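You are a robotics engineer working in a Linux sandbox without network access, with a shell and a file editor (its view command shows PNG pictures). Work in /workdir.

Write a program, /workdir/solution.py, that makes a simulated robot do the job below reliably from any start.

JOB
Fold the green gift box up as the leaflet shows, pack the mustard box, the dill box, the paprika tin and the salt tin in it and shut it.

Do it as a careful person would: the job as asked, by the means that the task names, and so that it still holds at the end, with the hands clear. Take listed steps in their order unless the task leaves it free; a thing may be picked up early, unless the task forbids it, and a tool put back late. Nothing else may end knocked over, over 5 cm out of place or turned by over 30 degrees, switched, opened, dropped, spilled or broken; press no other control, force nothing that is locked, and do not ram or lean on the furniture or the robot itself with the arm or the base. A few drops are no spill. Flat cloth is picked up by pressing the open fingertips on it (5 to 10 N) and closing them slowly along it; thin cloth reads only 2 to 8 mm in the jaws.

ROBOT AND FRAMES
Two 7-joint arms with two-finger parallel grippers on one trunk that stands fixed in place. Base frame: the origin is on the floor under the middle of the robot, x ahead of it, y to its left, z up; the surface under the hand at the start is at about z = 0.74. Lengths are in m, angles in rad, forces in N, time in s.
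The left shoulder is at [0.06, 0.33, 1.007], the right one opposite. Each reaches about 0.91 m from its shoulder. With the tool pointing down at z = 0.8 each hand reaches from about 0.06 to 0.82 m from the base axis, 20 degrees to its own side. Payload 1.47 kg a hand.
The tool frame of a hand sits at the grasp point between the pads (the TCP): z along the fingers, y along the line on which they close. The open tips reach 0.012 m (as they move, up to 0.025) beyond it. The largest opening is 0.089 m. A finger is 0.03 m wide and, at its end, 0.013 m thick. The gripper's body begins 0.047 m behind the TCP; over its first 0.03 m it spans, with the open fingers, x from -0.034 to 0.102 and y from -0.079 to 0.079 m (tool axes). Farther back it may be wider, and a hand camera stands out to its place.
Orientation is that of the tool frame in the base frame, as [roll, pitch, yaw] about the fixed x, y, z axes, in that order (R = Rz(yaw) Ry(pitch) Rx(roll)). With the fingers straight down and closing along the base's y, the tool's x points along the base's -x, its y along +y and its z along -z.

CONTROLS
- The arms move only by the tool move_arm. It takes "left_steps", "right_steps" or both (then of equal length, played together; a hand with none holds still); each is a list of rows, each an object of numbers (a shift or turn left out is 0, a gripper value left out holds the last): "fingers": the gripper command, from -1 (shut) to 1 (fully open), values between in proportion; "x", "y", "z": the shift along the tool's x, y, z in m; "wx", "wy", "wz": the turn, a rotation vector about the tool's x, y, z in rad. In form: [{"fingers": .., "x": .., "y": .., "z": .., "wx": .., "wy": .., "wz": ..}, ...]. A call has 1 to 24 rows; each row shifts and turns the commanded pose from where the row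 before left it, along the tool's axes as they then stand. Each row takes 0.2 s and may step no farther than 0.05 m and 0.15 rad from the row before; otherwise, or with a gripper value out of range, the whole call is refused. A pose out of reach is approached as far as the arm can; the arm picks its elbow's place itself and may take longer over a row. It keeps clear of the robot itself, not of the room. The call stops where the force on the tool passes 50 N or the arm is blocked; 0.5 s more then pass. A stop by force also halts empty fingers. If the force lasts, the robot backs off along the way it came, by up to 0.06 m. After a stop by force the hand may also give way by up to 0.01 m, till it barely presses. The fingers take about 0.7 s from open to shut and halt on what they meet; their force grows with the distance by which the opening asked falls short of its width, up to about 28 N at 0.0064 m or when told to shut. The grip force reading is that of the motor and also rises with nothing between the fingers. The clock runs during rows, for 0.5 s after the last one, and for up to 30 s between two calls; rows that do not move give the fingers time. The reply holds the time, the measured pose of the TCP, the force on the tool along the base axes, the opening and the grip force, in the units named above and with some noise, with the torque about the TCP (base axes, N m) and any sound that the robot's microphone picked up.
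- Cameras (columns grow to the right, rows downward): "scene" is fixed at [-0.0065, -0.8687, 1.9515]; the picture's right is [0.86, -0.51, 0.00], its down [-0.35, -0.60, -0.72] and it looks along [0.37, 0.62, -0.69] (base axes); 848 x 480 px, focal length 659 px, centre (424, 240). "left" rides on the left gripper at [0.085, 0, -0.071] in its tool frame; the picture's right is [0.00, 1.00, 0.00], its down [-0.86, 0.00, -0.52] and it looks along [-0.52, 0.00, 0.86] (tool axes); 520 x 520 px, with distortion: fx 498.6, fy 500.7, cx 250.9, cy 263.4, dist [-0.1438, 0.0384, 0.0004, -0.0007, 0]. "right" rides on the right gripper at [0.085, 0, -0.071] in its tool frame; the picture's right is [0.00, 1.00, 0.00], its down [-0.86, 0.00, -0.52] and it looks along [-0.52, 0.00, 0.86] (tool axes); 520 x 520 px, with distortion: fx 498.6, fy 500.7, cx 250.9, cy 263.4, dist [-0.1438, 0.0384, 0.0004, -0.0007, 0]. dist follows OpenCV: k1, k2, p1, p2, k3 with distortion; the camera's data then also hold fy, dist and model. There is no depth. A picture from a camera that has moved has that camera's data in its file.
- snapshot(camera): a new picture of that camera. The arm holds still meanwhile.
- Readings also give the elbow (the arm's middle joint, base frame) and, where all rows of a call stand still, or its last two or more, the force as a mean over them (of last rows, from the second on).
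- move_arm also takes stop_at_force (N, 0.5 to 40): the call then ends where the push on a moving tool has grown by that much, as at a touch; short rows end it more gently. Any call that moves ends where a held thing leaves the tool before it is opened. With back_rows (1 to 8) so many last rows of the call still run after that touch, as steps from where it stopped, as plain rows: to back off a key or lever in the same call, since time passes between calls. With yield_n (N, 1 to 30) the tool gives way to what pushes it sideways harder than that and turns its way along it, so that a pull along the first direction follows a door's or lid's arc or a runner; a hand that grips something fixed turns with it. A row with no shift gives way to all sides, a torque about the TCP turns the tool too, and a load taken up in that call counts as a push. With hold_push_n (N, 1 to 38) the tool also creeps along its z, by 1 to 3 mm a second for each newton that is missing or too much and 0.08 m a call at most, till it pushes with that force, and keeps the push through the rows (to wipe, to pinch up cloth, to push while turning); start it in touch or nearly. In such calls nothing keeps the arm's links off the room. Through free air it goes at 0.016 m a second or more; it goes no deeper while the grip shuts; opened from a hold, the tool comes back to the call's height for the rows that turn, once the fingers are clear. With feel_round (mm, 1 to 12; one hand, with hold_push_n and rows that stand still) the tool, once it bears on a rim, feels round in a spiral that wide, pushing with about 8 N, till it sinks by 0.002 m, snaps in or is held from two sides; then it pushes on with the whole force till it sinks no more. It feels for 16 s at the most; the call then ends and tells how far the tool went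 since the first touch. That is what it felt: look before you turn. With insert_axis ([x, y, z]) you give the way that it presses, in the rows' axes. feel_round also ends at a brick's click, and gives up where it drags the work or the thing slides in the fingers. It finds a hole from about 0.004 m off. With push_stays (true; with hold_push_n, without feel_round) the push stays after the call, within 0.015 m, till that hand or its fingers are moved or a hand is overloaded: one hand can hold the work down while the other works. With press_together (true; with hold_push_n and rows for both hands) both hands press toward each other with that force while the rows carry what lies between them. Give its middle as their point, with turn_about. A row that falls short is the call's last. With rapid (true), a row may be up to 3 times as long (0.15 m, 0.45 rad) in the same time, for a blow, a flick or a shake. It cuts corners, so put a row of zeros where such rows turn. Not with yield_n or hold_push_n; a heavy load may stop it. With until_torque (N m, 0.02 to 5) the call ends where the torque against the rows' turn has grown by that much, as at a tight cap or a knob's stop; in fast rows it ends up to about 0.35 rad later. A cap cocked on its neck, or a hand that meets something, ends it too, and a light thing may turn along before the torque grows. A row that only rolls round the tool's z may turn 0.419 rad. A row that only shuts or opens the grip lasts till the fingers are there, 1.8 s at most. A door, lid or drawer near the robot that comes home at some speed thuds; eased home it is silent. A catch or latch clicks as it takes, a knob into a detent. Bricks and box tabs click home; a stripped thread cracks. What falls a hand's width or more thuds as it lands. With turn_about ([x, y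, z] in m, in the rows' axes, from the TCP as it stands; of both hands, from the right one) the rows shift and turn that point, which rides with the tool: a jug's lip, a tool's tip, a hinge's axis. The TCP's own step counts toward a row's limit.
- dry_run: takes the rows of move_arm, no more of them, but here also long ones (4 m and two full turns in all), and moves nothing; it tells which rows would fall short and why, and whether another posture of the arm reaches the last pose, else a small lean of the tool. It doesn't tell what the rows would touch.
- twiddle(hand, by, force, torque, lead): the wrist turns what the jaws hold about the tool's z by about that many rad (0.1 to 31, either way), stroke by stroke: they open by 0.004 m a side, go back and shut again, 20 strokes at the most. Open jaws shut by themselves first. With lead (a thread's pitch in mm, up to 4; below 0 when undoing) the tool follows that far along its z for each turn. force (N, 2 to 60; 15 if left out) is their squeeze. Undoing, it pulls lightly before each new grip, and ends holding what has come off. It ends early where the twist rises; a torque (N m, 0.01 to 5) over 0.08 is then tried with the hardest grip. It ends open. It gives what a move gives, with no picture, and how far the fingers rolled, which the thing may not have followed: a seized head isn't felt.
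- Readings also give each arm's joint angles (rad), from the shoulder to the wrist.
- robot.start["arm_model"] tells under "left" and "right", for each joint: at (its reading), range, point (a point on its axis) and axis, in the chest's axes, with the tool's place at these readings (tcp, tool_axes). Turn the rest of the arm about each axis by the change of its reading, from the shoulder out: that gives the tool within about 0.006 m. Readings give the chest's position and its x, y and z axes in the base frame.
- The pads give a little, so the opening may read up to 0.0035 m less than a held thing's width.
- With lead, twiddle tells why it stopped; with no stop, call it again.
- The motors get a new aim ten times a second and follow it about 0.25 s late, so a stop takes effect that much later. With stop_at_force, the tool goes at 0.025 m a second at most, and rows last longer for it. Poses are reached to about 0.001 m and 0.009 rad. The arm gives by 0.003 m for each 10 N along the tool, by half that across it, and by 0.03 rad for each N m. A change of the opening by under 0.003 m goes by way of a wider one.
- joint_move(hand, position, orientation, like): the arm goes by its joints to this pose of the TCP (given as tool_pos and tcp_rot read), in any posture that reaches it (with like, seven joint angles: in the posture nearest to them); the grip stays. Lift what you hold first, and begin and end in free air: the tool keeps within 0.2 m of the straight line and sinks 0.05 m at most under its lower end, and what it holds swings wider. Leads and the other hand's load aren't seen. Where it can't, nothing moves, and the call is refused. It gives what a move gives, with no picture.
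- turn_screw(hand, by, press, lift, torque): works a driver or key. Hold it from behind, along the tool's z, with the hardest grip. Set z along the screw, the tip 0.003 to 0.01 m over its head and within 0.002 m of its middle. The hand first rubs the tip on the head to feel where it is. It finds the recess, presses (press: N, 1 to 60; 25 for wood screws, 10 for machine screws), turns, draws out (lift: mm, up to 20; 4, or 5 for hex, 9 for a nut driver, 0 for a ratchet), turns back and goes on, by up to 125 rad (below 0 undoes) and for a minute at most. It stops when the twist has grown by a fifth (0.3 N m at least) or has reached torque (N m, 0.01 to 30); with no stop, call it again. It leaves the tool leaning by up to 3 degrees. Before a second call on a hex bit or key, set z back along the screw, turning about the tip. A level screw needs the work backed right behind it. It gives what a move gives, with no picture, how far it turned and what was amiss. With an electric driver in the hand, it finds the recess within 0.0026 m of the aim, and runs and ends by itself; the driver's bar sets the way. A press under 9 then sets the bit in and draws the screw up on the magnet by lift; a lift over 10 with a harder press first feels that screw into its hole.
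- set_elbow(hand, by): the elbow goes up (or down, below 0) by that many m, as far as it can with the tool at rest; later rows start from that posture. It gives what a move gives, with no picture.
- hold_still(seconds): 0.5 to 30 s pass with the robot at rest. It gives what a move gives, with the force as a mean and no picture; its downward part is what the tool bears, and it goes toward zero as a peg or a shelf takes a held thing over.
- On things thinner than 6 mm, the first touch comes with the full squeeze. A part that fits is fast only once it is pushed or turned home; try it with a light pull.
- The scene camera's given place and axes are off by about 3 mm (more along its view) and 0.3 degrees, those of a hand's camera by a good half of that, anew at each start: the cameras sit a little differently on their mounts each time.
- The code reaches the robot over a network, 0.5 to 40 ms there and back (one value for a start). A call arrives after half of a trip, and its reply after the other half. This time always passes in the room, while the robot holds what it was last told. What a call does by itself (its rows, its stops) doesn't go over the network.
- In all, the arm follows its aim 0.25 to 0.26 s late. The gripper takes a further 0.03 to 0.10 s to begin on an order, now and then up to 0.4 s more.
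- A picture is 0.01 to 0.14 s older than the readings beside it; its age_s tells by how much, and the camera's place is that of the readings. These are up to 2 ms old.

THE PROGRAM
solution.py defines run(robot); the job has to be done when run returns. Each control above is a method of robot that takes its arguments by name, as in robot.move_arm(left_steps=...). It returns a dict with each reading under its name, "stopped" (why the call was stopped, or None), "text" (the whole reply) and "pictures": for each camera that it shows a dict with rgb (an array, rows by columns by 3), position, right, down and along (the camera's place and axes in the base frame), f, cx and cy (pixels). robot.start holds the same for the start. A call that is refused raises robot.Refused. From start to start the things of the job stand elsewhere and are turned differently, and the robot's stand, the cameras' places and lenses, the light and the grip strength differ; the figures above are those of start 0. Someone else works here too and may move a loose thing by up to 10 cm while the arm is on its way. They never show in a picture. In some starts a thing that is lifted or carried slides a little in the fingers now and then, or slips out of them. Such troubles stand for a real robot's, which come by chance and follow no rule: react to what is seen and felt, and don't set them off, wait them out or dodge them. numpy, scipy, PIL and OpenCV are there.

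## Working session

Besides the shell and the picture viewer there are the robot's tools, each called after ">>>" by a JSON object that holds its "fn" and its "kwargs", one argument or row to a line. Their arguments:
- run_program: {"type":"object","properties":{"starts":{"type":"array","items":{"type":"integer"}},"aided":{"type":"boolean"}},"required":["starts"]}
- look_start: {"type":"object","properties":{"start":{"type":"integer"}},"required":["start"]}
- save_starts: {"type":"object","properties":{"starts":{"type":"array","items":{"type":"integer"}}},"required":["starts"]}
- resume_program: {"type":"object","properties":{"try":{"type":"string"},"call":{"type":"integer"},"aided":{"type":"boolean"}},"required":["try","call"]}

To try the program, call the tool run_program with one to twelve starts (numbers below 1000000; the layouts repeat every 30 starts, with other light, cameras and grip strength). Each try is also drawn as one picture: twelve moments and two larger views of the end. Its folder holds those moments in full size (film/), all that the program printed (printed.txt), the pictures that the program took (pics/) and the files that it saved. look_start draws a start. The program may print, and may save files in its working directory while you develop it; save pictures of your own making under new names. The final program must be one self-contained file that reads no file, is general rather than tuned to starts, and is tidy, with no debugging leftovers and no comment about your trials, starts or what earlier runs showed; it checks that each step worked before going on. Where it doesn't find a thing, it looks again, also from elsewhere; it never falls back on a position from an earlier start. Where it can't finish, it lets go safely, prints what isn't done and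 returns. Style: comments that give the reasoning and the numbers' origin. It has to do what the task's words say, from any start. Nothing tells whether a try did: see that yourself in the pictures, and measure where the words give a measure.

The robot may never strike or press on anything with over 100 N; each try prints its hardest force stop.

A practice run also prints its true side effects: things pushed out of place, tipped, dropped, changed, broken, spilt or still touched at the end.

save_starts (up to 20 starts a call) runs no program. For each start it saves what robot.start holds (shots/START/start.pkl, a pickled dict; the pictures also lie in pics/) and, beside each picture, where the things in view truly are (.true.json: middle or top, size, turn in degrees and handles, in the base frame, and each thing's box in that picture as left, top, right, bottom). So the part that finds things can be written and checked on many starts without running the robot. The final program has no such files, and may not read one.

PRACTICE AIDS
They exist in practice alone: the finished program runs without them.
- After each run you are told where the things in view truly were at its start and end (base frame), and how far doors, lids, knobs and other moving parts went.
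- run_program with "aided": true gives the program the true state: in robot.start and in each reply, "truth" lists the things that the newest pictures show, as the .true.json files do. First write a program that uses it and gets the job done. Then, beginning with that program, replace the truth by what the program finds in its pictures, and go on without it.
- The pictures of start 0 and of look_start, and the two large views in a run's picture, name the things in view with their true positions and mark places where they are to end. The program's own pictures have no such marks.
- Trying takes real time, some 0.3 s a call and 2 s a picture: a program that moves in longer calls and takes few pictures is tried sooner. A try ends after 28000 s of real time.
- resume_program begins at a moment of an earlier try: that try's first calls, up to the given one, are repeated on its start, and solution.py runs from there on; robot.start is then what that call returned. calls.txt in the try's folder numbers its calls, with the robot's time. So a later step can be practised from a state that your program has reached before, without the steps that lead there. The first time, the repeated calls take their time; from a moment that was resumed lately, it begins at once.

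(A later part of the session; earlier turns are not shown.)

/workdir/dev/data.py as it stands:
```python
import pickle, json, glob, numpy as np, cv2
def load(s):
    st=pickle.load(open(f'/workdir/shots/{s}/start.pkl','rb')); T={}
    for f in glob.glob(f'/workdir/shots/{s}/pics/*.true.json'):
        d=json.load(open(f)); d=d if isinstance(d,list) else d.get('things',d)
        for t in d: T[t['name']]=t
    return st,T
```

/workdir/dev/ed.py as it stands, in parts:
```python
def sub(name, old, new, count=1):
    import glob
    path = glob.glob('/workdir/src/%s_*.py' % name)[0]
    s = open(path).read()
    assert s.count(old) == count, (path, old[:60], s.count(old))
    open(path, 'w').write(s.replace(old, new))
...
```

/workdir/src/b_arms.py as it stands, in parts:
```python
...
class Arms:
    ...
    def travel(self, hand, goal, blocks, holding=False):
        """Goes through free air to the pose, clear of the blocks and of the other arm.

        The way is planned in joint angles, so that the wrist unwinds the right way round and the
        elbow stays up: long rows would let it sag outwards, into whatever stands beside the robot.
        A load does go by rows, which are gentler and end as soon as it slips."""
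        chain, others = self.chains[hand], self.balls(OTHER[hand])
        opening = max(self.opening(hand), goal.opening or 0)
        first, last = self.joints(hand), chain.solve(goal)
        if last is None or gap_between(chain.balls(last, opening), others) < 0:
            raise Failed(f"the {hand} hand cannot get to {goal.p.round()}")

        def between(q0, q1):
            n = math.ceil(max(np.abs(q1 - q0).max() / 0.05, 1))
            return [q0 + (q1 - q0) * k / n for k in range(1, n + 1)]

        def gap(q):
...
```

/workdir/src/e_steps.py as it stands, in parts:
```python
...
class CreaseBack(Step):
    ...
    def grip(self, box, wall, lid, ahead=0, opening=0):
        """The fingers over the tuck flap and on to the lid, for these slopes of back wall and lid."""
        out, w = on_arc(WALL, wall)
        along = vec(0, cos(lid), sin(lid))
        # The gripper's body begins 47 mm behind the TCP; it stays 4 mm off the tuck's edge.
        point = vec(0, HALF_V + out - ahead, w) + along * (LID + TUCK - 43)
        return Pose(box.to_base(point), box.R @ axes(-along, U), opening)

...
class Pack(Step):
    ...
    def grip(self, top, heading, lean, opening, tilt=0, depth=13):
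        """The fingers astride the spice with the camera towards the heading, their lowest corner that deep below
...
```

```bash
cd /workdir; diff src/b_arms.py dev/src_046/b_arms.py; cat src/d_scene.py
```

```text
81a82,86
>     def places(self, q):
>         """The TCP's pose, the wrist and the elbow."""
>         pose, links = self.forward(q)
>         return pose, *(links[i, :3] @ (*self.points[i], 1) for i in (5, 3))
> 
84,85c89
<         pose, links = self.forward(q)
<         elbow, wrist = (links[i, :3] @ (*self.points[i], 1) for i in (3, 5))
---
>         pose, wrist, elbow = self.places(q)
182a187
>         self.holding.pop(hand, None)
190,194d194
<         return self.take_note(hand, last)
< 
<     def take_note(self, hand, last):
<         """Takes in the reply to a move that was to end at this pose. Returns why it stopped, or None."""
<         self.holding.pop(hand, None)
213,219d212
<     @staticmethod
<     def bear(hand, stopped, holding=False):
<         """A move goes on after a jolt on the other hand. The robot also halts when card that both
<         fingers touched leaves them; that only matters if something is meant to be held."""
<         if not ("held thing" in stopped and not holding or f"({OTHER[hand]} hand)" in stopped):
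<             raise Failed(f"the {hand} hand was {stopped}")
< 
220a214,215
>         """Follows the path. Card that both fingers touched counts as a held thing, and the robot
>         halts when it leaves them; unless something is meant to be held, the move then goes on."""
223,224c218,221
<             if stopped := self.send(hand, steps[:24]):
<                 self.bear(hand, stopped, holding)
---
>             stopped = self.send(hand, steps[:24])
>             if not stopped:
>                 steps = steps[24:]
>             elif "held thing" in stopped and not holding or f"({OTHER[hand]} hand)" in stopped:
228,242c225
<                 steps = steps[24:]
< 
<     def swing(self, hand, pose, q):
<         """Goes to the pose by the joints, and ends in that posture; false if the robot will not."""
<         angles = Rotation.from_matrix(pose.R).as_euler("xyz")
<         for _ in range(3):
<             try:
<                 self.reading = self.call("joint_move", hand=hand, position=(pose.p / 1000).tolist(),
<                                          orientation=angles.tolist(), like=q.tolist())
<             except self.robot.Refused:
<                 return False
<             if not (stopped := self.take_note(hand, pose)):
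<                 return True
<             self.bear(hand, stopped)
<         raise Failed(f"the {hand} hand was {stopped}")
---
>                 raise Failed(f"the {hand} hand was {stopped}")
278,280c261,262
<         The way is planned in joint angles, so that the wrist unwinds the right way round and the
<         elbow stays up: long rows would let it sag outwards, into whatever stands beside the robot.
<         A load does go by rows, which are gentler and end as soon as it slips."""
---
>         The way is planned in joint angles, so that the wrist unwinds the right way round and
>         the elbow stays up; it is then sent as rows."""
316,317c298,299
<             legs = [between(a, b) for a, b in zip(way, way[1:]) if a is not b]
<             if all(map(clear, itertools.chain(*legs))):
---
>             postures = [q for a, b in zip(way, way[1:]) if a is not b for q in between(a, b)]
>             if all(map(clear, postures)):
321,328c303,307
<         for leg in legs:
<             path = [chain.forward(q)[0] for q in leg]
<             if leg is legs[-1]:
<                 path[-1] = goal._replace(opening=None)
<             if holding or not self.swing(hand, path[-1], leg[-1]):
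<                 self.move(hand, thinned(self.aim[hand], path), holding=holding)
<         if not holding and goal.opening is not None and abs(goal.opening - self.opening(hand)) > 1.5:
<             self.grip(hand, goal.opening)
---
>         path = [chain.forward(q)[0]._replace(opening=goal.opening) for q in postures[:-1]]
>         self.move(hand, thinned(self.aim[hand], path + [goal]), holding=holding)
>         # Rows let the elbow sag outwards bit by bit, towards whatever stands beside the robot.
>         if np.linalg.norm(chain.places(self.joints(hand))[2] - chain.places(last)[2]) > 50:
>             self.reading = self.call("set_elbow", hand=hand, by=0.2)


# ---------------------------------------------------------------------------
# The scene: what is known of the things on the table, and the ways to look at
# them and to get to them.
# ---------------------------------------------------------------------------

SIDE_OF = {"left": 1, "right": -1}      # the sign of y on that hand's side


def view_pose(target, heading, towards, tilt):
    """The camera 430 mm from the target, from where it takes in the whole blank. The fingers point
    towards the heading, 31 degrees off the line of sight."""
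    along = leaning(towards, tilt)
    R = axes(along, heading) @ turn(V, 31.2)
    return Pose(target - 430 * along - R @ vec(85, 0, -71), R, 89)


class Scene:
    def __init__(self, robot):
        self.arms = Arms(robot)
        self.shifts = dict.fromkeys(("left", "right", "scene"), np.zeros(3))
        self.busy = set()       # hands that are at work on something
        self.box = None
        self.edge = None        # x of the table's front edge
        self.tray = None        # x, y, yaw
        self.spices = {}        # x, y, yaw of those that have been found and not yet taken
        self.looks = dict(SPICES)       # what each is thought to look like from above

    # Keeping clear.

    def obstacles(self):
        """The leaflet, which leans at the back of the table, and the tray with its spices."""
        blocks = []
        if self.edge is not None:
            R = turn(V, 20)
            blocks.append(Block(vec(self.edge + 410, 200, TABLE) + R @ (100, 0, 160), R, vec(100, 350, 160)))
        if self.tray is not None:
            half = vec(*TRAY_SIZE[:2], SPICE_TOP - TABLE) / 2
            blocks.append(Block(vec(*self.tray[:2], TABLE + half[2]), turn(UP, self.tray[2]), half))
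        return blocks

    def blocks(self):
        table = Block(vec(0, 0, TABLE - 50), np.eye(3), vec(2000, 2000, 50))
        return [table] + self.obstacles() + (card_blocks(self.box) if self.box else [])

    def rim(self):
        """The tray's rim as a string of small balls."""
        corners = rectangle(*TRAY_SIZE[:2]) @ turn(UP, self.tray[2])[:2, :2].T + self.tray[:2]
        return np.array([(*point, TABLE + 8, 3) for i in range(4) for point in np.linspace(corners[i - 1], corners[i], 25)])

    def tray_gap(self, box):
        return gap_to_blocks(self.rim(), card_blocks(box))

    def effort(self, hand, poses):
        """The arm's worst strain on its way through the poses; infinite if it can't get through."""
        chain = self.arms.chains[hand]
        if min(gap_to_blocks(hand_balls(pose), self.obstacles()) for pose in poses) < 8:
            return math.inf
        postures = chain.follow(poses)
        return max(map(chain.strain, postures)) if postures else math.inf

    # Getting about.

    def park(self, hand):
        pose = Pose(vec(380, 440 * SIDE_OF[hand], 1040), axes(-UP, U))
        if np.linalg.norm(self.arms.aim[hand].p - pose.p) > 10:
            self.arms.travel(hand, pose, self.blocks())

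    def go(self, hand, pose, holding=False):
        if OTHER[hand] not in self.busy:
            self.park(OTHER[hand])
        self.arms.travel(hand, pose, self.blocks(), holding)

    def reach(self, hand, pose, back=50):
        """Goes behind a pose at the box, makes sure that the box is still there, and comes up along the fingers."""
        self.go(hand, backed(pose, back))
        if not self.busy and box_moved(self.picture(hand), self.box):
            thought = self.box
            self.survey(hand)
            if np.linalg.norm(self.box.origin - thought.origin) > 5 or abs(self.box.yaw - thought.yaw) > 3:
                raise Failed("the box is no longer where it was")
            self.go(hand, backed(pose, back))
        self.busy.add(hand)
        self.arms.move(hand, [pose], 25)

    def withdraw(self, hand, by=70):
        """The hand first stops straining where it stands, or it would drag the box along."""
        pose = self.arms.pose(hand)
        self.arms.move(hand, [pose, backed(pose, by)])
        self.busy.discard(hand)

    def let_go(self):
        """Takes both hands off whatever they are doing. The one that holds the work down goes last,
        unless it hems the other in."""
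        for hand in 2 * sorted(self.busy, key=lambda hand: hand in self.arms.holding):
            if hand in self.busy:
                with contextlib.suppress(Failed):
                    if self.arms.opening(hand) > 1.5:
                        self.arms.grip(hand, min(self.arms.opening(hand) + 25, 89))
                    self.withdraw(hand, 100)
        if self.busy:
            raise Failed("a hand cannot be drawn back")

    # Looking.

    def picture(self, camera):
        data = self.arms.call("snapshot", camera=camera)["pictures"][camera]
        return Picture(data, np.vstack([self.arms.balls(hand) for hand in OTHER]), self.shifts[camera])

    def look_at(self, hand, target, towards=None, least_tilt=0, turns=(0, 40, -40)):
        """A picture from as nearly above the target as the arm can manage, or None. The camera stands
        off towards the shoulder unless told otherwise."""
        chain, other = self.arms.chains[hand], OTHER[hand]
        away = unit((target - chain.shoulder) * [1, 1, 0])
        for tilt, angle in itertools.product(range(least_tilt, 46, 10), turns):
            pose = view_pose(target, turn(UP, angle) @ away, -away if towards is None else towards, tilt)
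            q = chain.solve(pose)
            if q is None or chain.strain(q) > DOABLE:
                continue
            if other not in self.busy or gap_between(chain.balls(q, 89), self.arms.balls(other)) > 30:
                self.go(hand, pose)
                return self.picture(hand)
        return None

    def sweep(self, first=()):
        """Pictures of these spots, and then of the whole table, part by part."""
        for x, y in [*first, *((620, y) for y in (-200, -450, 50, 300))]:
            picture = self.look_at("left" if y > 150 else "right", vec(x, y, TABLE))
            if picture:
                yield picture

    def find_blank(self):
        """Finds the flat blank, and with its help the cameras' errors and the table's edge."""
        def views():
            yield [self.picture(camera) for camera in self.shifts]
            for picture in self.sweep():
                yield [picture, self.picture("scene")]

        for pictures in views():
            self.box = search_box(pictures, Box(0, 0, 0), range(-180, 180, 6))
            if self.box:
                middle = self.box.to_base((0, 40, 0))
                pictures = [self.look_at("left", middle, turns=(110, -110)), self.look_at("left", middle), self.look_at("right", middle)]
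                result = all(pictures) and calibrated(pictures, ("left", "left", "right"), self.box)
                if result:
                    self.box, shifts = result
                    self.shifts.update(shifts)
                    self.edge = table_edge(pictures)
                    return
        raise Failed("the flat box is not to be seen")

    def find_spices(self, names, near):
        """Looks near a spot, then all over the table. The places of their neighbours are renewed on the way."""
        for picture in self.sweep([near]):
            for name in {*names, *self.spices}:
                place = search_spice(picture, self.looks[name], SPICE_TOP, picture.middle(SPICE_TOP), 230)
                if place is not None:
                    self.spices[name] = place
            missing = [name for name in names if name not in self.spices]
            if not missing:
                return
        raise Failed(f"the {missing[0]} is not to be seen")

    def find_tray(self):
        """Finds the spices, which are first sought beside the blank, and the tray round them."""
        self.find_spices(SPICES, (self.edge + 230, self.box.y - 400))
        middle = np.mean([place[:2] for place in self.spices.values()], axis=0)
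        self.tray = search_tray([next(self.sweep([middle]))], middle)

    def survey(self, hand, creases=(), least_tilt=0, seen_from=None):
        """Measures anew where the box is and how far these creases are folded. Returns the picture.
        The camera stands off to the hand's own side, unless a direction in box axes is given."""
        if self.box.folds.get("back", 0) > 60:      # the raised lid creeps, and each degree of it would look like 1 mm
            creases = list(dict.fromkeys([*creases, "lid"]))
        for viewer, tilt in ((hand, least_tilt), (OTHER[hand], least_tilt), (hand, 30), (OTHER[hand], 30)):
            corners = np.vstack(card_faces(self.box, UP))
            middle = (corners.min(0) + corners.max(0)) / 2
            middle = np.mean([middle, middle, *(block.middle for block in card_blocks(self.box, creases))], axis=0)
            towards = vec(-0.5, SIDE_OF[viewer], 0) if seen_from is None else self.box.R @ seen_from
            picture = self.look_at(viewer, middle, towards, tilt) or self.look_at(viewer, middle)
            box = picture and (measure_box([picture], self.box, creases)
                               or search_box([picture], self.box, self.box.yaw + np.arange(-45, 46, 5), creases))
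            if box:
                self.box = box
                return picture
            self.let_go()
        raise Failed("the box is not to be seen, or not in the shape that it should have")
```

```bash
cd /workdir; sed -n 292,580p src/e_steps.py
```

```text
                ("left", [flap.beside(0), flap.on(195, 8, 55), flap.on(195, 95, 55), flap.on(260, 38, 55)])]

    def suits(self, box, strain, spare):
        return self.flap(box).beside(0).p[0] > self.scene.edge + 35 and super().suits(box, strain, spare)    # both tips on the table

    def act(self):
        arms, flap = self.arms, self.flap(self.box)
        self.hold_down(self.holder(self.box), -22 * UP)
        self.scene.reach("left", flap.beside(12))
        self.get_under(flap, 5)
        arms.move("left", [flap.on(195, a, 55) for a in range(15, 96, 10)], 25)
        arms.move("left", [flap.on(200, a, 55) for a in (80, 65, 50, 38)] + [flap.on(260, 38, 55)], 35)
        self.expect({"back": 40})
        self.scene.busy.discard("left")
        self.scene.let_go()


class CreaseBack(Step):
    """The hand takes the lid and folds the back wall far forward with it. The lid is kept upright
    meanwhile, so it leans back afterwards and leaves the box open."""

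    name = "crease the back wall"
    yaws = LiftBack.yaws
    drift = 26              # the box is drawn forward this far, or wall and lid would lock against each other
    margin = 15 + drift
    least = {"back": 80}
    disturbed = ("lid", ("back ear", -1), ("back ear", 1))
    tilt = 30

    def grip(self, box, wall, lid, ahead=0, opening=0):
        """The fingers over the tuck flap and on to the lid, for these slopes of back wall and lid."""
        out, w = on_arc(WALL, wall)
        along = vec(0, cos(lid), sin(lid))
        # The gripper's body begins 47 mm behind the TCP; it stays 4 mm off the tuck's edge.
        point = vec(0, HALF_V + out - ahead, w) + along * (LID + TUCK - 43)
        return Pose(box.to_base(point), box.R @ axes(-along, U), opening)

    def paths(self, box):
        return [("left", [backed(self.grip(box, 40, 40), 70), self.grip(box, 125, 130, 24), self.grip(box, 158, 90, 26)])]

    def act(self):
        arms, box, wall = self.arms, self.box, self.box.folds["back"]
        lid = wall + box.folds.get("lid", 0)

        def walk(*way):
            arms.move("left", [self.grip(box, *place) for place in way], 15, holding=True)

        self.scene.reach("left", self.grip(box, wall, lid, opening=70), 70)
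        self.pinch("left")
        walk(*np.linspace((wall, lid), (90, 90), 5)[1:])
        walk((102, 108, 12), (115, 122, 20), (125, 130, 24), (129, 122, 26))
        # From 135 degrees on the ears have to bend. The lid must be upright by then, or the push would drive the box away.
        walk((129, 105, 26), (130, 90, 26), (144, 90, 26), (158, 90, 26))
        self.scene.box = box.at(*box.to_base(-self.drift * V)[:2], box.yaw)
        self.press_down_to(shifted(self.grip(box, 159, 90, 26), -4 * UP), 32)
        walk(*((wall, lid, self.drift) for wall, lid in ((148, 95), (135, 95), (120, 90), (105, 82), (94, 72))))
        arms.grip("left", 89)
        self.scene.withdraw("left")
        self.scene.box = box.at(*box.to_base(-14 * V)[:2], box.yaw)
        self.expect({"back": 92, "lid": -32, ("back ear", -1): -42, ("back ear", 1): -42})

    def done(self):
        # The ears show best how far the wall has been bent: 161 degrees leave them at -42, and 144 at -5.
        return super().done() and self.box.folds["back ear", -1] + self.box.folds["back ear", 1] < -40


class FoldEars(Step):
    """The hand comes from the side. One finger sweeps the ear in and on towards its wall, while the
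    other backs that wall from outside."""

    def __init__(self, scene, side):
        super().__init__(scene, side)
        self.name = f"fold in the {self.hand} ears"
        self.least = {("front ear", side): 55, ("back ear", side): 55}
        # From above, an ear that is still out would be edge-on, or hidden by the lid's wing.
        self.tilt, self.seen_from = 30, side * U

    def pose(self, box, end, u, inside, opening=38):
        """Astride the plane of the front (end -1) or back wall (end 1), the inner pad `inside` mm within it."""
        v = end * (HALF_V - inside + opening / 2)
        return box.pose((self.side * u, v, 22), leaning(self.side * U, 62), UP, opening)

    def start(self, box, end):
        """Behind the ear, whose tip stands up to 50 mm out from the wall; the finger is 13 mm thick."""
        return self.pose(box, end, 120, -72)

    def paths(self, box):
        poses = [pose for end in (-1, 1) for pose in (backed(self.start(box, end), 45), self.pose(box, end, 70, 28))]
        return [(OTHER[self.hand], [self.floor_holder(box)]), (self.hand, poses)]

    def act(self):
        arms, hand = self.arms, self.hand
        self.hold_down(self.floor_holder(self.box), -22 * UP)
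        for end, wall in ((-1, "front"), (1, "back")):
            def way(*places):
                return [self.pose(self.box, end, *place) for place in places]

            if self.box.folds.get((wall + " ear", self.side), 0) >= 55:
                continue
            start = self.start(self.box, end)
            if hand in self.scene.busy:
                arms.move(hand, [backed(start, 45), start], 30)
            else:
                self.scene.reach(hand, start, 45)
            arms.move(hand, way((121, -54), (124, -42), (132, -28), (138, -12), (138, 10), (128, 24), (112, 30),
                                (95, 30), (70, 28), (70, 23, 29), (70, 17.5, 19)), 8)
            arms.wait(2.5)
            arms.move(hand, way((112, 17.5, 19)), 12)
            self.expect({(wall + " ear", self.side): 87})
            # That has dragged the wall outwards, where the ear's corner would block the side wall: it is nudged back.
            arms.move(hand, way((115, -25, 19), (85, -25, 19), (85, -12, 19)), 15)
            arms.move(hand, way((85, -6, 19)) * 3, 3)
            arms.move(hand, way((85, -20, 19)) + [backed(self.pose(self.box, end, 124, -20, 19), 45)], 20)
        self.scene.busy.discard(hand)


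class LiftSide(Step):
    def __init__(self, scene, side):
        super().__init__(scene, side)
        self.name = f"lift the {self.hand} side wall"
        self.least = {("outer", side): 30}

    def flap(self, box):
        return Flap(box, self.side * U, FLAP_U + 3 - HALF_U, 46)      # its tabs stand out by 3 mm

    def paths(self, box):
        flap = self.flap(box)
        return [(OTHER[self.hand], [self.floor_holder(box)]),
                (self.hand, [flap.beside(0), flap.on(100, 15, 55), flap.on(100, 94, 55), flap.on(160, 38, 55)])]

    def act(self):
        arms, hand, flap = self.arms, self.hand, self.flap(self.box)
        self.hold_down(self.floor_holder(self.box), -22 * UP)
        self.scene.reach(hand, flap.beside(12))
        self.get_under(flap, 5)
        arms.move(hand, [flap.on(100, a, 55) for a in (25, 38, 50, 62, 74, 85, 94)], 12)
        arms.move(hand, [flap.on(100, a, 55) for a in (75, 55, 38)] + [flap.on(160, 38, 55)], 25)
        self.expect({("outer", self.side): 50})
        self.scene.busy.discard(hand)


class RollSide(Step):
    """One finger pushes the flap over the ears and down inside, while the other backs the outer
    wall; then they pinch the two walls together and the tabs click into the floor."""

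    def __init__(self, scene, side):
        super().__init__(scene, side)
        self.name = f"roll the {self.hand} side wall over the ears"
        self.outer, self.strip, self.inner = ((name, side) for name in ("outer", "strip", "inner"))
        self.least, self.disturbed = {self.outer: 80}, (self.inner,)
        self.clicked = False

    def pose(self, box, u, w, lean=20, opening=56):
        """Astride the side wall, with the edge of the inner pad at (u, w); v keeps the camera off the lid."""
        across = self.side * U * cos(lean) - UP * sin(lean)
        return box.pose(vec(self.side * u, -22, w) + across * opening / 2, leaning(self.side * U, lean), V, opening)

    def paths(self, box):
        poses = [backed(self.pose(box, 222, 55), 60), self.pose(box, 48, 58, 17, 59), self.pose(box, 90, 27, -2, 11),
                 self.pose(box, 93, 110, 0, 0)]
        return [(OTHER[self.hand], [self.floor_holder(box)]), (self.hand, poses)]

    def follow(self, places, speed):
        poses = [self.pose(self.box, *place) for place in places]
        # The fingers answer a row sooner than the arm does.
        openings = [None] + [pose.opening for pose in poses]
        self.arms.move(self.hand, [pose._replace(opening=opening) for pose, opening in zip(poses + poses[-1:], openings)], speed)

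    def roll(self):
        hand, box = self.hand, self.box
        if box.folds.get(self.inner, 0) < 40:
            self.scene.reach(hand, self.pose(box, 222, 55), 60)
            self.follow([(160, 85), (108, 88), (72, 92)], 10)
            self.follow([(54, 80), (48, 65, 20, 62)], 10)
        else:       # it has been rolled before and has sprung back, curled
            self.scene.reach(hand, self.pose(box, 110, 100, 45, 89), 60)
            self.follow([(60, 103, 45, 89), (45, 85, 30, 75), (48, 65, 20, 62)], 10)
        # The inner pad follows the inner wall's arc, as a finger that slid along it would curl.
        self.follow([(48, 58, 17, 59), (49, 51, 14, 55), (52, 43, 10, 51)], 15)
        self.follow([(57, 35, 7, 46), (63, 29, 3, 40)], 15)
        self.arms.wait(4)       # the wall's top takes a set here; its spring helps the tabs into their slots
        self.follow([(70, 24, 0, 33), (76, 22, -1, 27), (82, 24, -1, 21)], 15)

    def act(self):
        arms, hand, clicks = self.arms, self.hand, self.arms.clicks
        self.hold_down(self.floor_holder(self.box), -22 * UP)
        self.roll()
        self.expect({self.outer: 90, self.strip: 81, self.inner: 98})
        for _ in range(3):
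            if arms.clicks == clicks:
                # The tabs are over their slots only while the three layers (10 mm) lie close together.
                # The pinch is then eased, so that the pads can slide down and drag the inner wall along.
                self.follow([(86, 28, 0, 16), (89, 32, 0, 12)], 15)
                arms.grip(hand, 0)
                arms.grip(hand, 8)
                arms.touch(hand, shifted(arms.aim[hand], -15 * UP), 24)
                arms.grip(hand, 16)
        arms.grip(hand, 50)
        self.scene.withdraw(hand, 70)
        if arms.clicks == clicks:       # tabs that are only just in their slots go home with a push on the wall's top
            self.scene.reach(hand, self.pose(self.box, 94, 70, 0, 0), 30)
            arms.touch(hand, self.pose(self.box, 94, 57, 0, 0), 15)
            self.scene.withdraw(hand)
        self.clicked |= arms.clicks > clicks

    def done(self):
        standing = super().done()
        if standing:
            self.expect({"front": 89, "back": 91, self.inner: 98})      # the ears now hold those walls upright
        elif self.box.folds.get(self.inner, 0) > 40:
            self.expect({self.strip: 50, self.inner: 65})       # green on green, so only its curl is seen, not how much
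        else:
            self.expect({self.strip: 0})
        return standing and self.clicked


class Pack(Step):
    """The lid's wings will reach down along both sides, so the spices go in the middle: the two
    boxes side by side, and a tin on each."""

    # (lean, way of the camera in the box). With the camera towards the lid, the hand has to lean away from it.
    HOLDS = ((18, 1), (0, -1), (-12, -1), (28, 1))

    def __init__(self, scene, spice, side):
        super().__init__(scene, 1)
        self.name, self.spice_name = f"pack the {spice}", spice
        self.slot = vec(33 * side, 2, CARD + SPICE_HEIGHT * (2 if self.spice.round else 1))     # of its top
        self.in_box = False
        self.corrections = 0        # how often it was to be set right within the box

    @property
    def spice(self):
        return self.scene.looks[self.spice_name]

    @property
    def top(self):
        return TABLE + self.slot[2] if self.in_box else SPICE_TOP

    def grip(self, top, heading, lean, opening, tilt=0, depth=13):
        """The fingers astride the spice with the camera towards the heading, their lowest corner that deep below
        its top. They lean about the line on which they close, so the pads lie flat all the same; a tilt about
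        the heading tilts the spice too."""
        x = vec(cos(heading), sin(heading), 0)
        R = axes(leaning(-x, lean), x)
        tip = top + UP * (FACE * abs(sin(lean)) - depth)
        pose = Pose(tip - R[:, 2] * tip_length(min(opening, self.spice.width)), R, opening)
        return swung(pose, R.T @ (top - UP * SPICE_HEIGHT / 2 - pose.p), x, tilt)

    def carry(self, box, lean, camera):
        """The poses beside the box, above the slot and in it. The spice comes in over the right wall, past the
        lid's wing, with its foot just 15 mm above the walls, so that it would not fall far."""
        # Down at the floor, the outer finger's knuckle clears the side wall only if the hand tilts inwards.
        tilt = 0 if self.spice.round else -12 * camera * np.sign(self.slot[0])
        pose = self.grip(box.to_base(self.slot), box.yaw + 90 * camera, lean, self.spice.width, tilt)
        # The full squeeze comes 6.4 mm short of the width. Fingers told to shut would flick a spice that slips out.
        pose = pose._replace(opening=self.spice.width - 9)
        above = shifted(pose, UP * (97 - self.slot[2]))
        return shifted(above, box.R @ U * (200 - self.slot[0])), above, pose

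    def paths(self, box):
        return [("right", [*self.carry(box, *self.HOLDS[0]), self.grip(box.to_base((-60, 0, 100)), box.yaw + 90, 18, 46)])]

    def gap(self, balls):
        """How far the balls keep from the tray's rim, the other spices and the box's walls."""
        scene = self.scene
        spices = [Block(vec(x, y, TABLE), turn(UP, yaw), vec(*SPICES[name].outline.max(0), SPICE_TOP - TABLE))
                  for name, (x, y, yaw) in scene.spices.items() if name != self.spice_name]
        return min(gap_between(balls, scene.rim()), gap_to_blocks(balls, spices + card_blocks(self.box, list(PANELS)[1:])))

    def plan(self, place, opening, depth=13):
        """The easiest way to a spice at that place by which it could be put down: (pose, lean, camera) or None."""
        chain, blocks = self.arms.chains["right"], card_blocks(self.box, list(PANELS)[1:]) + self.scene.obstacles()[:1]
        tips = [(x, s * (opening / 2 + 6), tip_length(opening) - 6) for x in (-9, 9) for s in (-1, 1)]
        headings = place[2] + np.arange(0, 360, 18 if self.spice.round or depth == 0 else 180)
        ways = []
        for lean, camera in self.HOLDS:
            effort = self.scene.effort("right", self.carry(self.box, lean, camera))
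            for heading, tilt in itertools.product(headings, (0, -12, 12, -24, 24) if self.in_box else (0,)):
                pose = self.grip(vec(*place[:2], self.top), heading, lean, opening, tilt, depth - abs(tilt) / 4)
                gap = min(self.gap(np.c_[tips @ pose.R.T + pose.p, [6] * 4]), gap_to_blocks(hand_balls(pose), blocks))
                q = chain.solve(pose) if gap > -3 and effort < math.inf else None
                if q is not None:
                    cost = effort + chain.strain(q) + 0.1 * max(0, 6 - gap) + 0.01 * abs(lean) + 0.03 * abs(tilt)
                    ways.append((cost, pose, lean, camera))
        return min(ways, key=lambda way: way[0])[1:] if ways else None

    def drag_free(self, place):
        """Drags the spice, with the fingertips pressed lightly on its top, to the nearest place where it can be taken."""
        scene, arms, way = self.scene, self.arms, self.plan(place, 12, 0)
```

```bash
cd /workdir/dev; python - <<'EOF'
from ed import *
sub('b', '''        opening = max(self.opening(hand), goal.opening or 0)
        first, last''', '''        # The fingers travel as narrow as they may: they close before the way and open after it.
        wanted = self.opening(hand) if holding or goal.opening is None else goal.opening
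        opening = min(self.opening(hand), wanted)
        first, last''')
sub('b', '''        for leg in legs:
            path = [chain''', '''        if wanted < self.opening(hand) - 1.5:
            self.grip(hand, wanted)
        for leg in legs:
            path = [chain''')
sub('b', '''        if not holding and goal.opening is not None and abs(goal.opening - self.opening(hand)) > 1.5:
            self.grip(hand, goal.opening)
''', '''        if wanted > opening + 1.5:
            self.grip(hand, wanted)
''')
EOF
cd ..; cat src/f_job.py; cat dev/mk.sh; cat dev/x_sab2.py; cat dev/z_dev.py | head -150
```

```text
# ---------------------------------------------------------------------------
# The job: each step is given a place where both hands can do it, is done, is
# checked, and is tried again if need be.
# ---------------------------------------------------------------------------

def best_place(scene, steps):
    """The box at the place that suits the first step, and as many as may be of those after it."""
    def suited(box):
        return len(list(itertools.takewhile(lambda step: step.suits(box, EASY, 10), steps)))

    # The box stays near the table's edge and in the middle between the arms, as far as the tray allows.
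    yaws = steps[0].yaws
    places = sorted(itertools.product((95, 75), range(60, 400, 20), yaws),
                    key=lambda place: abs(place[1] - 140) + 6 * abs(place[2] - yaws[0]) - 2 * place[0])
    boxes = [scene.box.at(scene.edge + x, y, scene.box.yaw + wrap(yaw - scene.box.yaw)) for x, y, yaw in places]
    best, most = None, 0
    for box in boxes:
        count = suited(box)
        if count > most:
            best, most = box, count
        if most == len(steps):
            break
    best = best or next((box for box in boxes if steps[0].suits(box, DOABLE, 5)), None)
    if best is None:
        raise Failed("there is no place on the table where the hands can do it")
    return best


def way_round_tray(scene, goal):
    """The box at short intervals on its way to the goal. It is turned as far to the left of the goal as needed."""
    least = min(12, scene.tray_gap(scene.box) - 1)
    for y in np.arange(goal.y, 460, 20):
        way = [scene.box]
        for place in (vec(goal.x, y, scene.box.yaw), vec(goal.x, y, goal.yaw), vec(goal.x, goal.y, goal.yaw)):
            start = vec(way[-1].x, way[-1].y, way[-1].yaw)
            n = math.ceil(max(abs(place[2] - start[2]) / 6, np.linalg.norm((place - start)[:2]) / 20))
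            way += [goal.at(*between) for between in np.linspace(start, place, n + 1)[1:]]
        if min(map(scene.tray_gap, way)) >= least:
            return way
    raise Failed("there is no way for the box past the tray")


def slide_box(scene, steps):
    """Takes the box by its front wall and slides it to a place that suits the next steps."""
    def grips(camera):
        return [box.pose((0, -HALF_V, 30), -UP, camera * U, 0) for box in way]

    scene.let_go()
    way = way_round_tray(scene, best_place(scene, steps))
    effort, hand, camera = min((scene.effort(hand, grips(camera)), hand, camera) for hand in OTHER for camera in (-1, 1))
    if effort == math.inf:
        raise Failed("neither hand can slide the box to its place")
    scene.reach(hand, grips(camera)[0]._replace(opening=45), 60)
    steps[0].pinch(hand)
    scene.arms.move(hand, grips(camera), holding=True)
    scene.box = way[-1]
    scene.arms.grip(hand, 45)
    scene.withdraw(hand)
    scene.survey(hand)


def carry_out(scene, steps):
    """Does the first of the steps."""
    step, trouble = steps[0], None
    for _ in range(5):
        try:
            if not step.suits(scene.box, DOABLE, 0):
                slide_box(scene, steps)
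                if not step.suits(scene.box, DOABLE, 0):
                    raise Failed("the box has not come to lie where it was to")
            step.act()
            trouble = Failed("it did not come out as it should")
        except Failed as failure:
            trouble = failure
            scene.let_go()
        if step.done():
            return
    raise trouble


def run(robot):
    scene = Scene(robot)
    steps = [RaiseFront(scene, 1), LiftBack(scene, -1), CreaseBack(scene, -1), FoldEars(scene, -1), FoldEars(scene, 1),
             LiftSide(scene, 1), RollSide(scene, 1), LiftSide(scene, -1), RollSide(scene, -1),
             *(Pack(scene, name, side) for name, side in zip(SPICES, (-1, 1, 1, -1))),
             BendLidFlaps(scene, 1), ShutLid(scene, -1)]
    try:
        scene.find_blank()
        scene.find_tray()
        while steps:
            carry_out(scene, steps)
            steps.pop(0)
        print("The box is folded, packed and shut.")
    except (Failed, robot.Refused) as trouble:
        print(f"Stopped, as {trouble}. Not done: {', '.join(step.name for step in steps)}.")
    try:
        scene.let_go()
        for hand in OTHER:
            scene.park(hand)
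    except (Failed, robot.Refused) as trouble:
        print(f"The hands are not quite out of the way, as {trouble}.")
#!/bin/bash
# mk.sh [experiment.py ...] : dev build
cd /workdir; cat src/[a-h]_*.py src/y_fixed.py src/z_dev.py "$@" > solution.py; python -c "import ast;ast.parse(open('solution.py').read())"; date +%T

_put, _plan, _take, _pdone = Pack.put_down, Pack.plan, Pack.take, Pack.done
SPOIL = {15: {'salt tin': ('fall', 133, 0, 0, 0), 'paprika tin': ('fall', 70, 0, 0, 0)}}.get(START, {})
def put_(s, pose):
    k = SPOIL.get(s.spice_name)
    if k and k[0] in ('shift', 'fall'):
        del SPOIL[s.spice_name]; log('SABOTAGE', k)
        pose = swung(shifted(pose, s.box.R @ vec(k[1], k[2], 0)), vec(0, 0, tip_length(42)), UP, k[3])
        if k[0] == 'fall':
            s.arms.move('right', [shifted(pose, (k[4] or 97 - s.slot[2]) * UP)], 20, holding=True); s.arms.grip('right', s.spice.width + 5); raise Failed('sabotage')
    _put(s, pose)
def take_(s):
    r = _take(s); k = SPOIL.get(s.spice_name)
    if k and k[0] == 'drop':
        del SPOIL[s.spice_name]; log('SABOTAGE', k)
        p = shifted(s.arms.aim['right'], 75 * UP); s.arms.move('right', [p], 20, holding=True)
        s.arms.grip('right', 60); raise Failed('sabotage')
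    return r
def pdone_(s):
    r = _pdone(s); T = s.arms.robot.truth.get(s.spice_name)
    log('PACKED', s.spice_name, r, s.in_box, I_([*s.box.from_base(1000 * np.array(T['centre'])), wrap(T.get('yaw', 0) - s.box.yaw - 90), T.get('tilt', 0)]) if T else ''); return r
Pack.put_down, Pack.take = put_, take_cat: dev/z_dev.py: No such file or directory
```

```bash
cd /workdir; dev/mk.sh dev/x_sab2.py; SMOKE=1 OMP_NUM_THREADS=1 timeout 500 python dev/plan.py 20 2>&1 | tail -5
```

```text
00:35:41
  J7 left t188 [-0.4  0.4  0.   2.5  1.   1.2 -2.9]
  J7 left t189 [-0.4  0.4  0.   2.5  1.   1.2 -2.9]
20 t714 cpu27 r a-25>40 c1 H(-30,29) az150 l40 c1[5s] LiftBa-1@95,140,-0[5s] FoldEa-1@95,140,-90[0s] m18[0s] d0[0s] p0[1s] s0[1s] shut0 
```

>>> {"fn": "run_program", "kwargs": {
  "starts": [28,26,15],
  "aided": true
}}

```text
start 28: the program ran to its end; ended at 814 s after 436 calls; force stops 1, the hardest at 50 N; side effects: none; picture: runs/049_start28/film.png
truly, at the start (base frame, m): green gift box middle [0.493, 0.157, 0.741], turned -104.0 degrees; mustard box middle [0.676, -0.317, 0.753], turned -136.0 degrees; green gift box inside top [0.497, 0.156, 0.743], turned -104.0 degrees; dill box middle [0.535, -0.338, 0.753], turned -136.0 degrees; paprika tin middle [0.585, -0.396, 0.753], turned -145.0 degrees; salt tin middle [0.626, -0.259, 0.753], turned -145.0 degrees; green gift box right front ear middle [0.382, 0.061, 0.741], turned to -0.0 degrees (shut 90.0, open 0.0); green gift box right outer wall middle [0.463, 0.032, 0.741], turned to -0.0 degrees (shut 90.0, open 0.0); green gift box right wall top middle [0.455, -0.001, 0.741], turned to 0.0 degrees (shut 90.0, open 0.0); green gift box right inner wall middle [0.447, -0.033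, 0.741], turned to 0.0 degrees (shut 90.0, open 0.0); green gift box front wall middle [0.409, 0.178, 0.741], turned to 0.0 degrees (shut 90.0, open 0.0); green gift box right back ear middle [0.548, 0.021, 0.741], turned to 0.0 degrees (shut 90.0, open 0.0); green gift box back wall middle [0.578, 0.137, 0.741], turned to -0.0 degrees (shut 90.0, open 0.0); green gift box left front ear middle [0.438, 0.294, 0.741], turned to -0.0 degrees (shut 90.0, open 0.0); green gift box right lid wing middle [0.636, 0.01, 0.741], turned to 0.0 degrees (shut 90.0, open 0.0); green gift box left outer wall middle [0.523, 0.283, 0.741], turned to -0.0 degrees (shut 90.0, open 0.0)
truly, at the end (base frame, m): green gift box middle [0.482, 0.143, 0.741], turned -91.0 degrees; green gift box left wall top middle [0.484, 0.239, 0.803], turned to 82.5 degrees (shut 90.0, open 0.0); green gift box left outer wall middle [0.484, 0.242, 0.772], turned to 89.6 degrees (shut 90.0, open 0.0); green gift box left inner wall middle [0.483, 0.235, 0.773], turned to 96.8 degrees (shut 90.0, open 0.0); green gift box left lid wing middle [0.483, 0.225, 0.78], turned to 103.1 degrees (shut 90.0, open 0.0); seasoning tray middle [0.606, -0.328, 0.746], turned -139.0 degrees; green gift box lid middle [0.482, 0.143, 0.802], turned to 89.5 degrees (shut 90.0, open 0.0); green gift box tuck flap middle [0.428, 0.145, 0.774], turned to 90.1 degrees (shut 90.0, open 0.0); green gift box front wall middle [0.425, 0.145, 0.772], turned to 89.1 degrees (shut 90.0, open 0.0); green gift box back wall middle [0.537, 0.142, 0.772], turned to 91.3 degrees (shut 90.0, open 0.0)
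truly, parts that move: green gift box right front ear turns from 90 (shut) to 0 (open) degrees: -0 at the start, -52.2 to 151.8 on the way, 89.5 at the end; green gift box right outer wall turns from 90 (shut) to 0 (open) degrees: -0 at the start, -0 to 90.4 on the way, 89.6 at the end; green gift box right wall top turns from 90 (shut) to 0 (open) degrees: 0 at the start, -0.1 to 99.2 on the way, 82.4 at the end; green gift box right inner wall turns from 90 (shut) to 0 (open) degrees: 0 at the start, -0.1 to 109.4 on the way, 96.8 at the end; green gift box front wall turns from 90 (shut) to 0 (open) degrees: 0 at the start, 0 to 153 on the way, 89.1 at the end; green gift box right back ear turns from 90 (shut) to 0 (open) degrees: 0 at the start, -77.3 to 143.2 on the way, 89.5 at the end; green gift box back wall turns from 90 (shut) to 0 (open) degrees: -0 at the start, -0 to 162 on the way, 91.3 at the end; green gift box left front ear turns from 90 (shut) to 0 (open) degrees: -0 at the start, -52.2 to 152.3 on the way, 89.5 at the end
The box is folded, packed and shut.

start 26: the program ran to its end; ended at 736 s after 402 calls; force stops 0; side effects: none; picture: runs/049_start26/film.png
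truly, at the start (base frame, m): green gift box middle [0.538, 0.115, 0.741], turned 46.0 degrees; mustard box middle [0.574, -0.329, 0.753], turned 144.0 degrees; green gift box inside top [0.535, 0.118, 0.743], turned 46.0 degrees; dill box middle [0.529, -0.194, 0.753], turned 144.0 degrees; paprika tin middle [0.481, -0.253, 0.753], turned 135.0 degrees; salt tin middle [0.622, -0.27, 0.753], turned 135.0 degrees; green gift box left back ear middle [0.392, 0.09, 0.741], turned to 0.0 degrees (shut 90.0, open 0.0); green gift box back wall middle [0.475, 0.177, 0.741], turned to -0.0 degrees (shut 90.0, open 0.0); green gift box left outer wall middle [0.447, 0.023, 0.741], turned to -0.0 degrees (shut 90.0, open 0.0); green gift box left lid wing middle [0.337, 0.159, 0.741], turned to 0.0 degrees (shut 90.0, open 0.0); green gift box lid middle [0.415, 0.236, 0.741], turned to -0.0 degrees (shut 90.0, open 0.0); green gift box left wall top middle [0.423, -0.001, 0.741], turned to 0.0 degrees (shut 90.0, open 0.0); green gift box left inner wall middle [0.4, -0.024, 0.741], turned to 0.0 degrees (shut 90.0, open 0.0); green gift box left front ear middle [0.515, -0.03, 0.741], turned to -0.0 degrees (shut 90.0, open 0.0); green gift box front wall middle [0.599, 0.055, 0.741], turned to 0.0 degrees (shut 90.0, open 0.0); seasoning tray middle [0.551, -0.261, 0.746], turned 141.0 degrees
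truly, at the end (base frame, m): green gift box middle [0.427, 0.239, 0.741], turned -77.0 degrees; green gift box left wall top middle [0.406, 0.332, 0.803], turned to 83.2 degrees (shut 90.0, open 0.0); green gift box left outer wall middle [0.405, 0.335, 0.772], turned to 89.6 degrees (shut 90.0, open 0.0); green gift box left lid wing middle [0.409, 0.319, 0.779], turned to 103.0 degrees (shut 90.0, open 0.0); green gift box left inner wall middle [0.407, 0.328, 0.773], turned to 96.1 degrees (shut 90.0, open 0.0); green gift box left front ear middle [0.374, 0.324, 0.772], turned to 89.5 degrees (shut 90.0, open 0.0); green gift box lid middle [0.427, 0.239, 0.801], turned to 90.2 degrees (shut 90.0, open 0.0); green gift box tuck flap middle [0.374, 0.227, 0.772], turned to 89.2 degrees (shut 90.0, open 0.0); green gift box back wall middle [0.482, 0.251, 0.772], turned to 91.3 degrees (shut 90.0, open 0.0); green gift box front wall middle [0.37, 0.226, 0.772], turned to 86.8 degrees (shut 90.0, open 0.0); green gift box right wall top middle [0.448, 0.146, 0.803], turned to 83.6 degrees (shut 90.0, open 0.0); seasoning tray middle [0.551, -0.261, 0.746], turned 141.0 degrees; green gift box right inner wall middle [0.447, 0.15, 0.773], turned to 95.7 degrees (shut 90.0, open 0.0); green gift box right front ear middle [0.416, 0.139, 0.772], turned to 89.5 degrees (shut 90.0, open 0.0); green gift box right outer wall middle [0.449, 0.143, 0.772], turned to 89.6 degrees (shut 90.0, open 0.0)
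truly, parts that move: green gift box left back ear turns from 90 (shut) to 0 (open) degrees: 0 at the start, -77.1 to 150.2 on the way, 89.5 at the end; green gift box back wall turns from 90 (shut) to 0 (open) degrees: -0 at the start, -0 to 161.9 on the way, 91.3 at the end; green gift box left outer wall turns from 90 (shut) to 0 (open) degrees: -0 at the start, -1.7 to 90.4 on the way, 89.6 at the end; green gift box left lid wing turns from 90 (shut) to 0 (open) degrees: 0 at the start, 0 to 172 on the way, 103 at the end; green gift box lid turns from 90 (shut) to 0 (open) degrees: -0 at the start, -71.8 to 90.2 on the way, 90.2 at the end; green gift box left wall top turns from 90 (shut) to 0 (open) degrees: 0 at the start, 0 to 99.1 on the way, 83.2 at the end; green gift box left inner wall turns from 90 (shut) to 0 (open) degrees: 0 at the start, 0 to 109.9 on the way, 96.1 at the end; green gift box left front ear turns from 90 (shut) to 0 (open) degrees: -0 at the start, -38.5 to 155 on the way, 89.5 at the end
The box is folded, packed and shut.

start 15: the program ran to its end; ended at 914 s after 493 calls; force stops 0; side effects: none; picture: runs/049_start15/film.png
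truly, at the start (base frame, m): green gift box middle [0.548, 0.232, 0.741], turned -103.0 degrees; mustard box middle [0.609, -0.131, 0.753], turned 27.0 degrees; green gift box inside top [0.552, 0.231, 0.743], turned -103.0 degrees; dill box middle [0.75, -0.152, 0.753], turned 27.0 degrees; paprika tin middle [0.719, -0.082, 0.753], turned 18.0 degrees; salt tin middle [0.64, -0.201, 0.753], turned 18.0 degrees; green gift box right front ear middle [0.436, 0.135, 0.741], turned to -0.0 degrees (shut 90.0, open 0.0); seasoning tray middle [0.68, -0.142, 0.746], turned 24.0 degrees; green gift box right outer wall middle [0.518, 0.106, 0.741], turned to -0.0 degrees (shut 90.0, open 0.0); green gift box front wall middle [0.463, 0.252, 0.741], turned to 0.0 degrees (shut 90.0, open 0.0); green gift box right wall top middle [0.51, 0.073, 0.741], turned to 0.0 degrees (shut 90.0, open 0.0); green gift box right inner wall middle [0.502, 0.041, 0.741], turned to 0.0 degrees (shut 90.0, open 0.0); green gift box right back ear middle [0.603, 0.095, 0.741], turned to 0.0 degrees (shut 90.0, open 0.0); green gift box back wall middle [0.632, 0.211, 0.741], turned to -0.0 degrees (shut 90.0, open 0.0); green gift box left front ear middle [0.492, 0.368, 0.741], turned to -0.0 degrees (shut 90.0, open 0.0); green gift box left outer wall middle [0.578, 0.357, 0.741], turned to -0.0 degrees (shut 90.0, open 0.0)
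truly, at the end (base frame, m): green gift box middle [0.533, 0.139, 0.741], turned -90.0 degrees; mustard box middle [0.535, 0.172, 0.752], turned -1.0 degrees; green gift box inside top [0.537, 0.139, 0.743], turned -90.0 degrees; dill box middle [0.538, 0.103, 0.752], turned 0.0 degrees; paprika tin middle [0.54, 0.105, 0.77], turned 126.0 degrees; salt tin middle [0.662, -0.201, 0.753], turned -155.0 degrees; green gift box left wall top middle [0.534, 0.234, 0.803], turned to 80.1 degrees (shut 90.0, open 0.0); green gift box left lid wing middle [0.624, 0.248, 0.847], turned to 0.1 degrees (shut 90.0, open 0.0); green gift box left outer wall middle [0.534, 0.238, 0.772], turned to 89.6 degrees (shut 90.0, open 0.0); green gift box left inner wall middle [0.534, 0.231, 0.774], turned to 99.1 degrees (shut 90.0, open 0.0); green gift box front wall middle [0.477, 0.139, 0.772], turned to 90.3 degrees (shut 90.0, open 0.0); green gift box lid middle [0.623, 0.139, 0.846], turned to -37.9 degrees (shut 90.0, open 0.0); green gift box tuck flap middle [0.673, 0.139, 0.911], turned to 0.3 degrees (shut 90.0, open 0.0)
truly, parts that move: green gift box right front ear turns from 90 (shut) to 0 (open) degrees: -0 at the start, -55.8 to 155.2 on the way, 89.5 at the end; green gift box right outer wall turns from 90 (shut) to 0 (open) degrees: -0 at the start, -0 to 90.4 on the way, 89.6 at the end; green gift box front wall turns from 90 (shut) to 0 (open) degrees: 0 at the start, 0 to 154.1 on the way, 90.3 at the end; green gift box right wall top turns from 90 (shut) to 0 (open) degrees: 0 at the start, 0 to 99.2 on the way, 83.3 at the end; green gift box right inner wall turns from 90 (shut) to 0 (open) degrees: 0 at the start, 0 to 109.4 on the way, 96 at the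 end; green gift box right back ear turns from 90 (shut) to 0 (open) degrees: 0 at the start, -77.8 to 152.4 on the way, 89.5 at the end; green gift box back wall turns from 90 (shut) to 0 (open) degrees: -0 at the start, -0 to 162.2 on the way, 90.3 at the end; green gift box left front ear turns from 90 (shut) to 0 (open) degrees: -0 at the start, -55.8 to 152.1 on the way, 89.5 at the end
Stopped, as the salt tin is not to be seen. Not done: pack the salt tin, bend the lid's wings and tuck flap, shut the lid.
```

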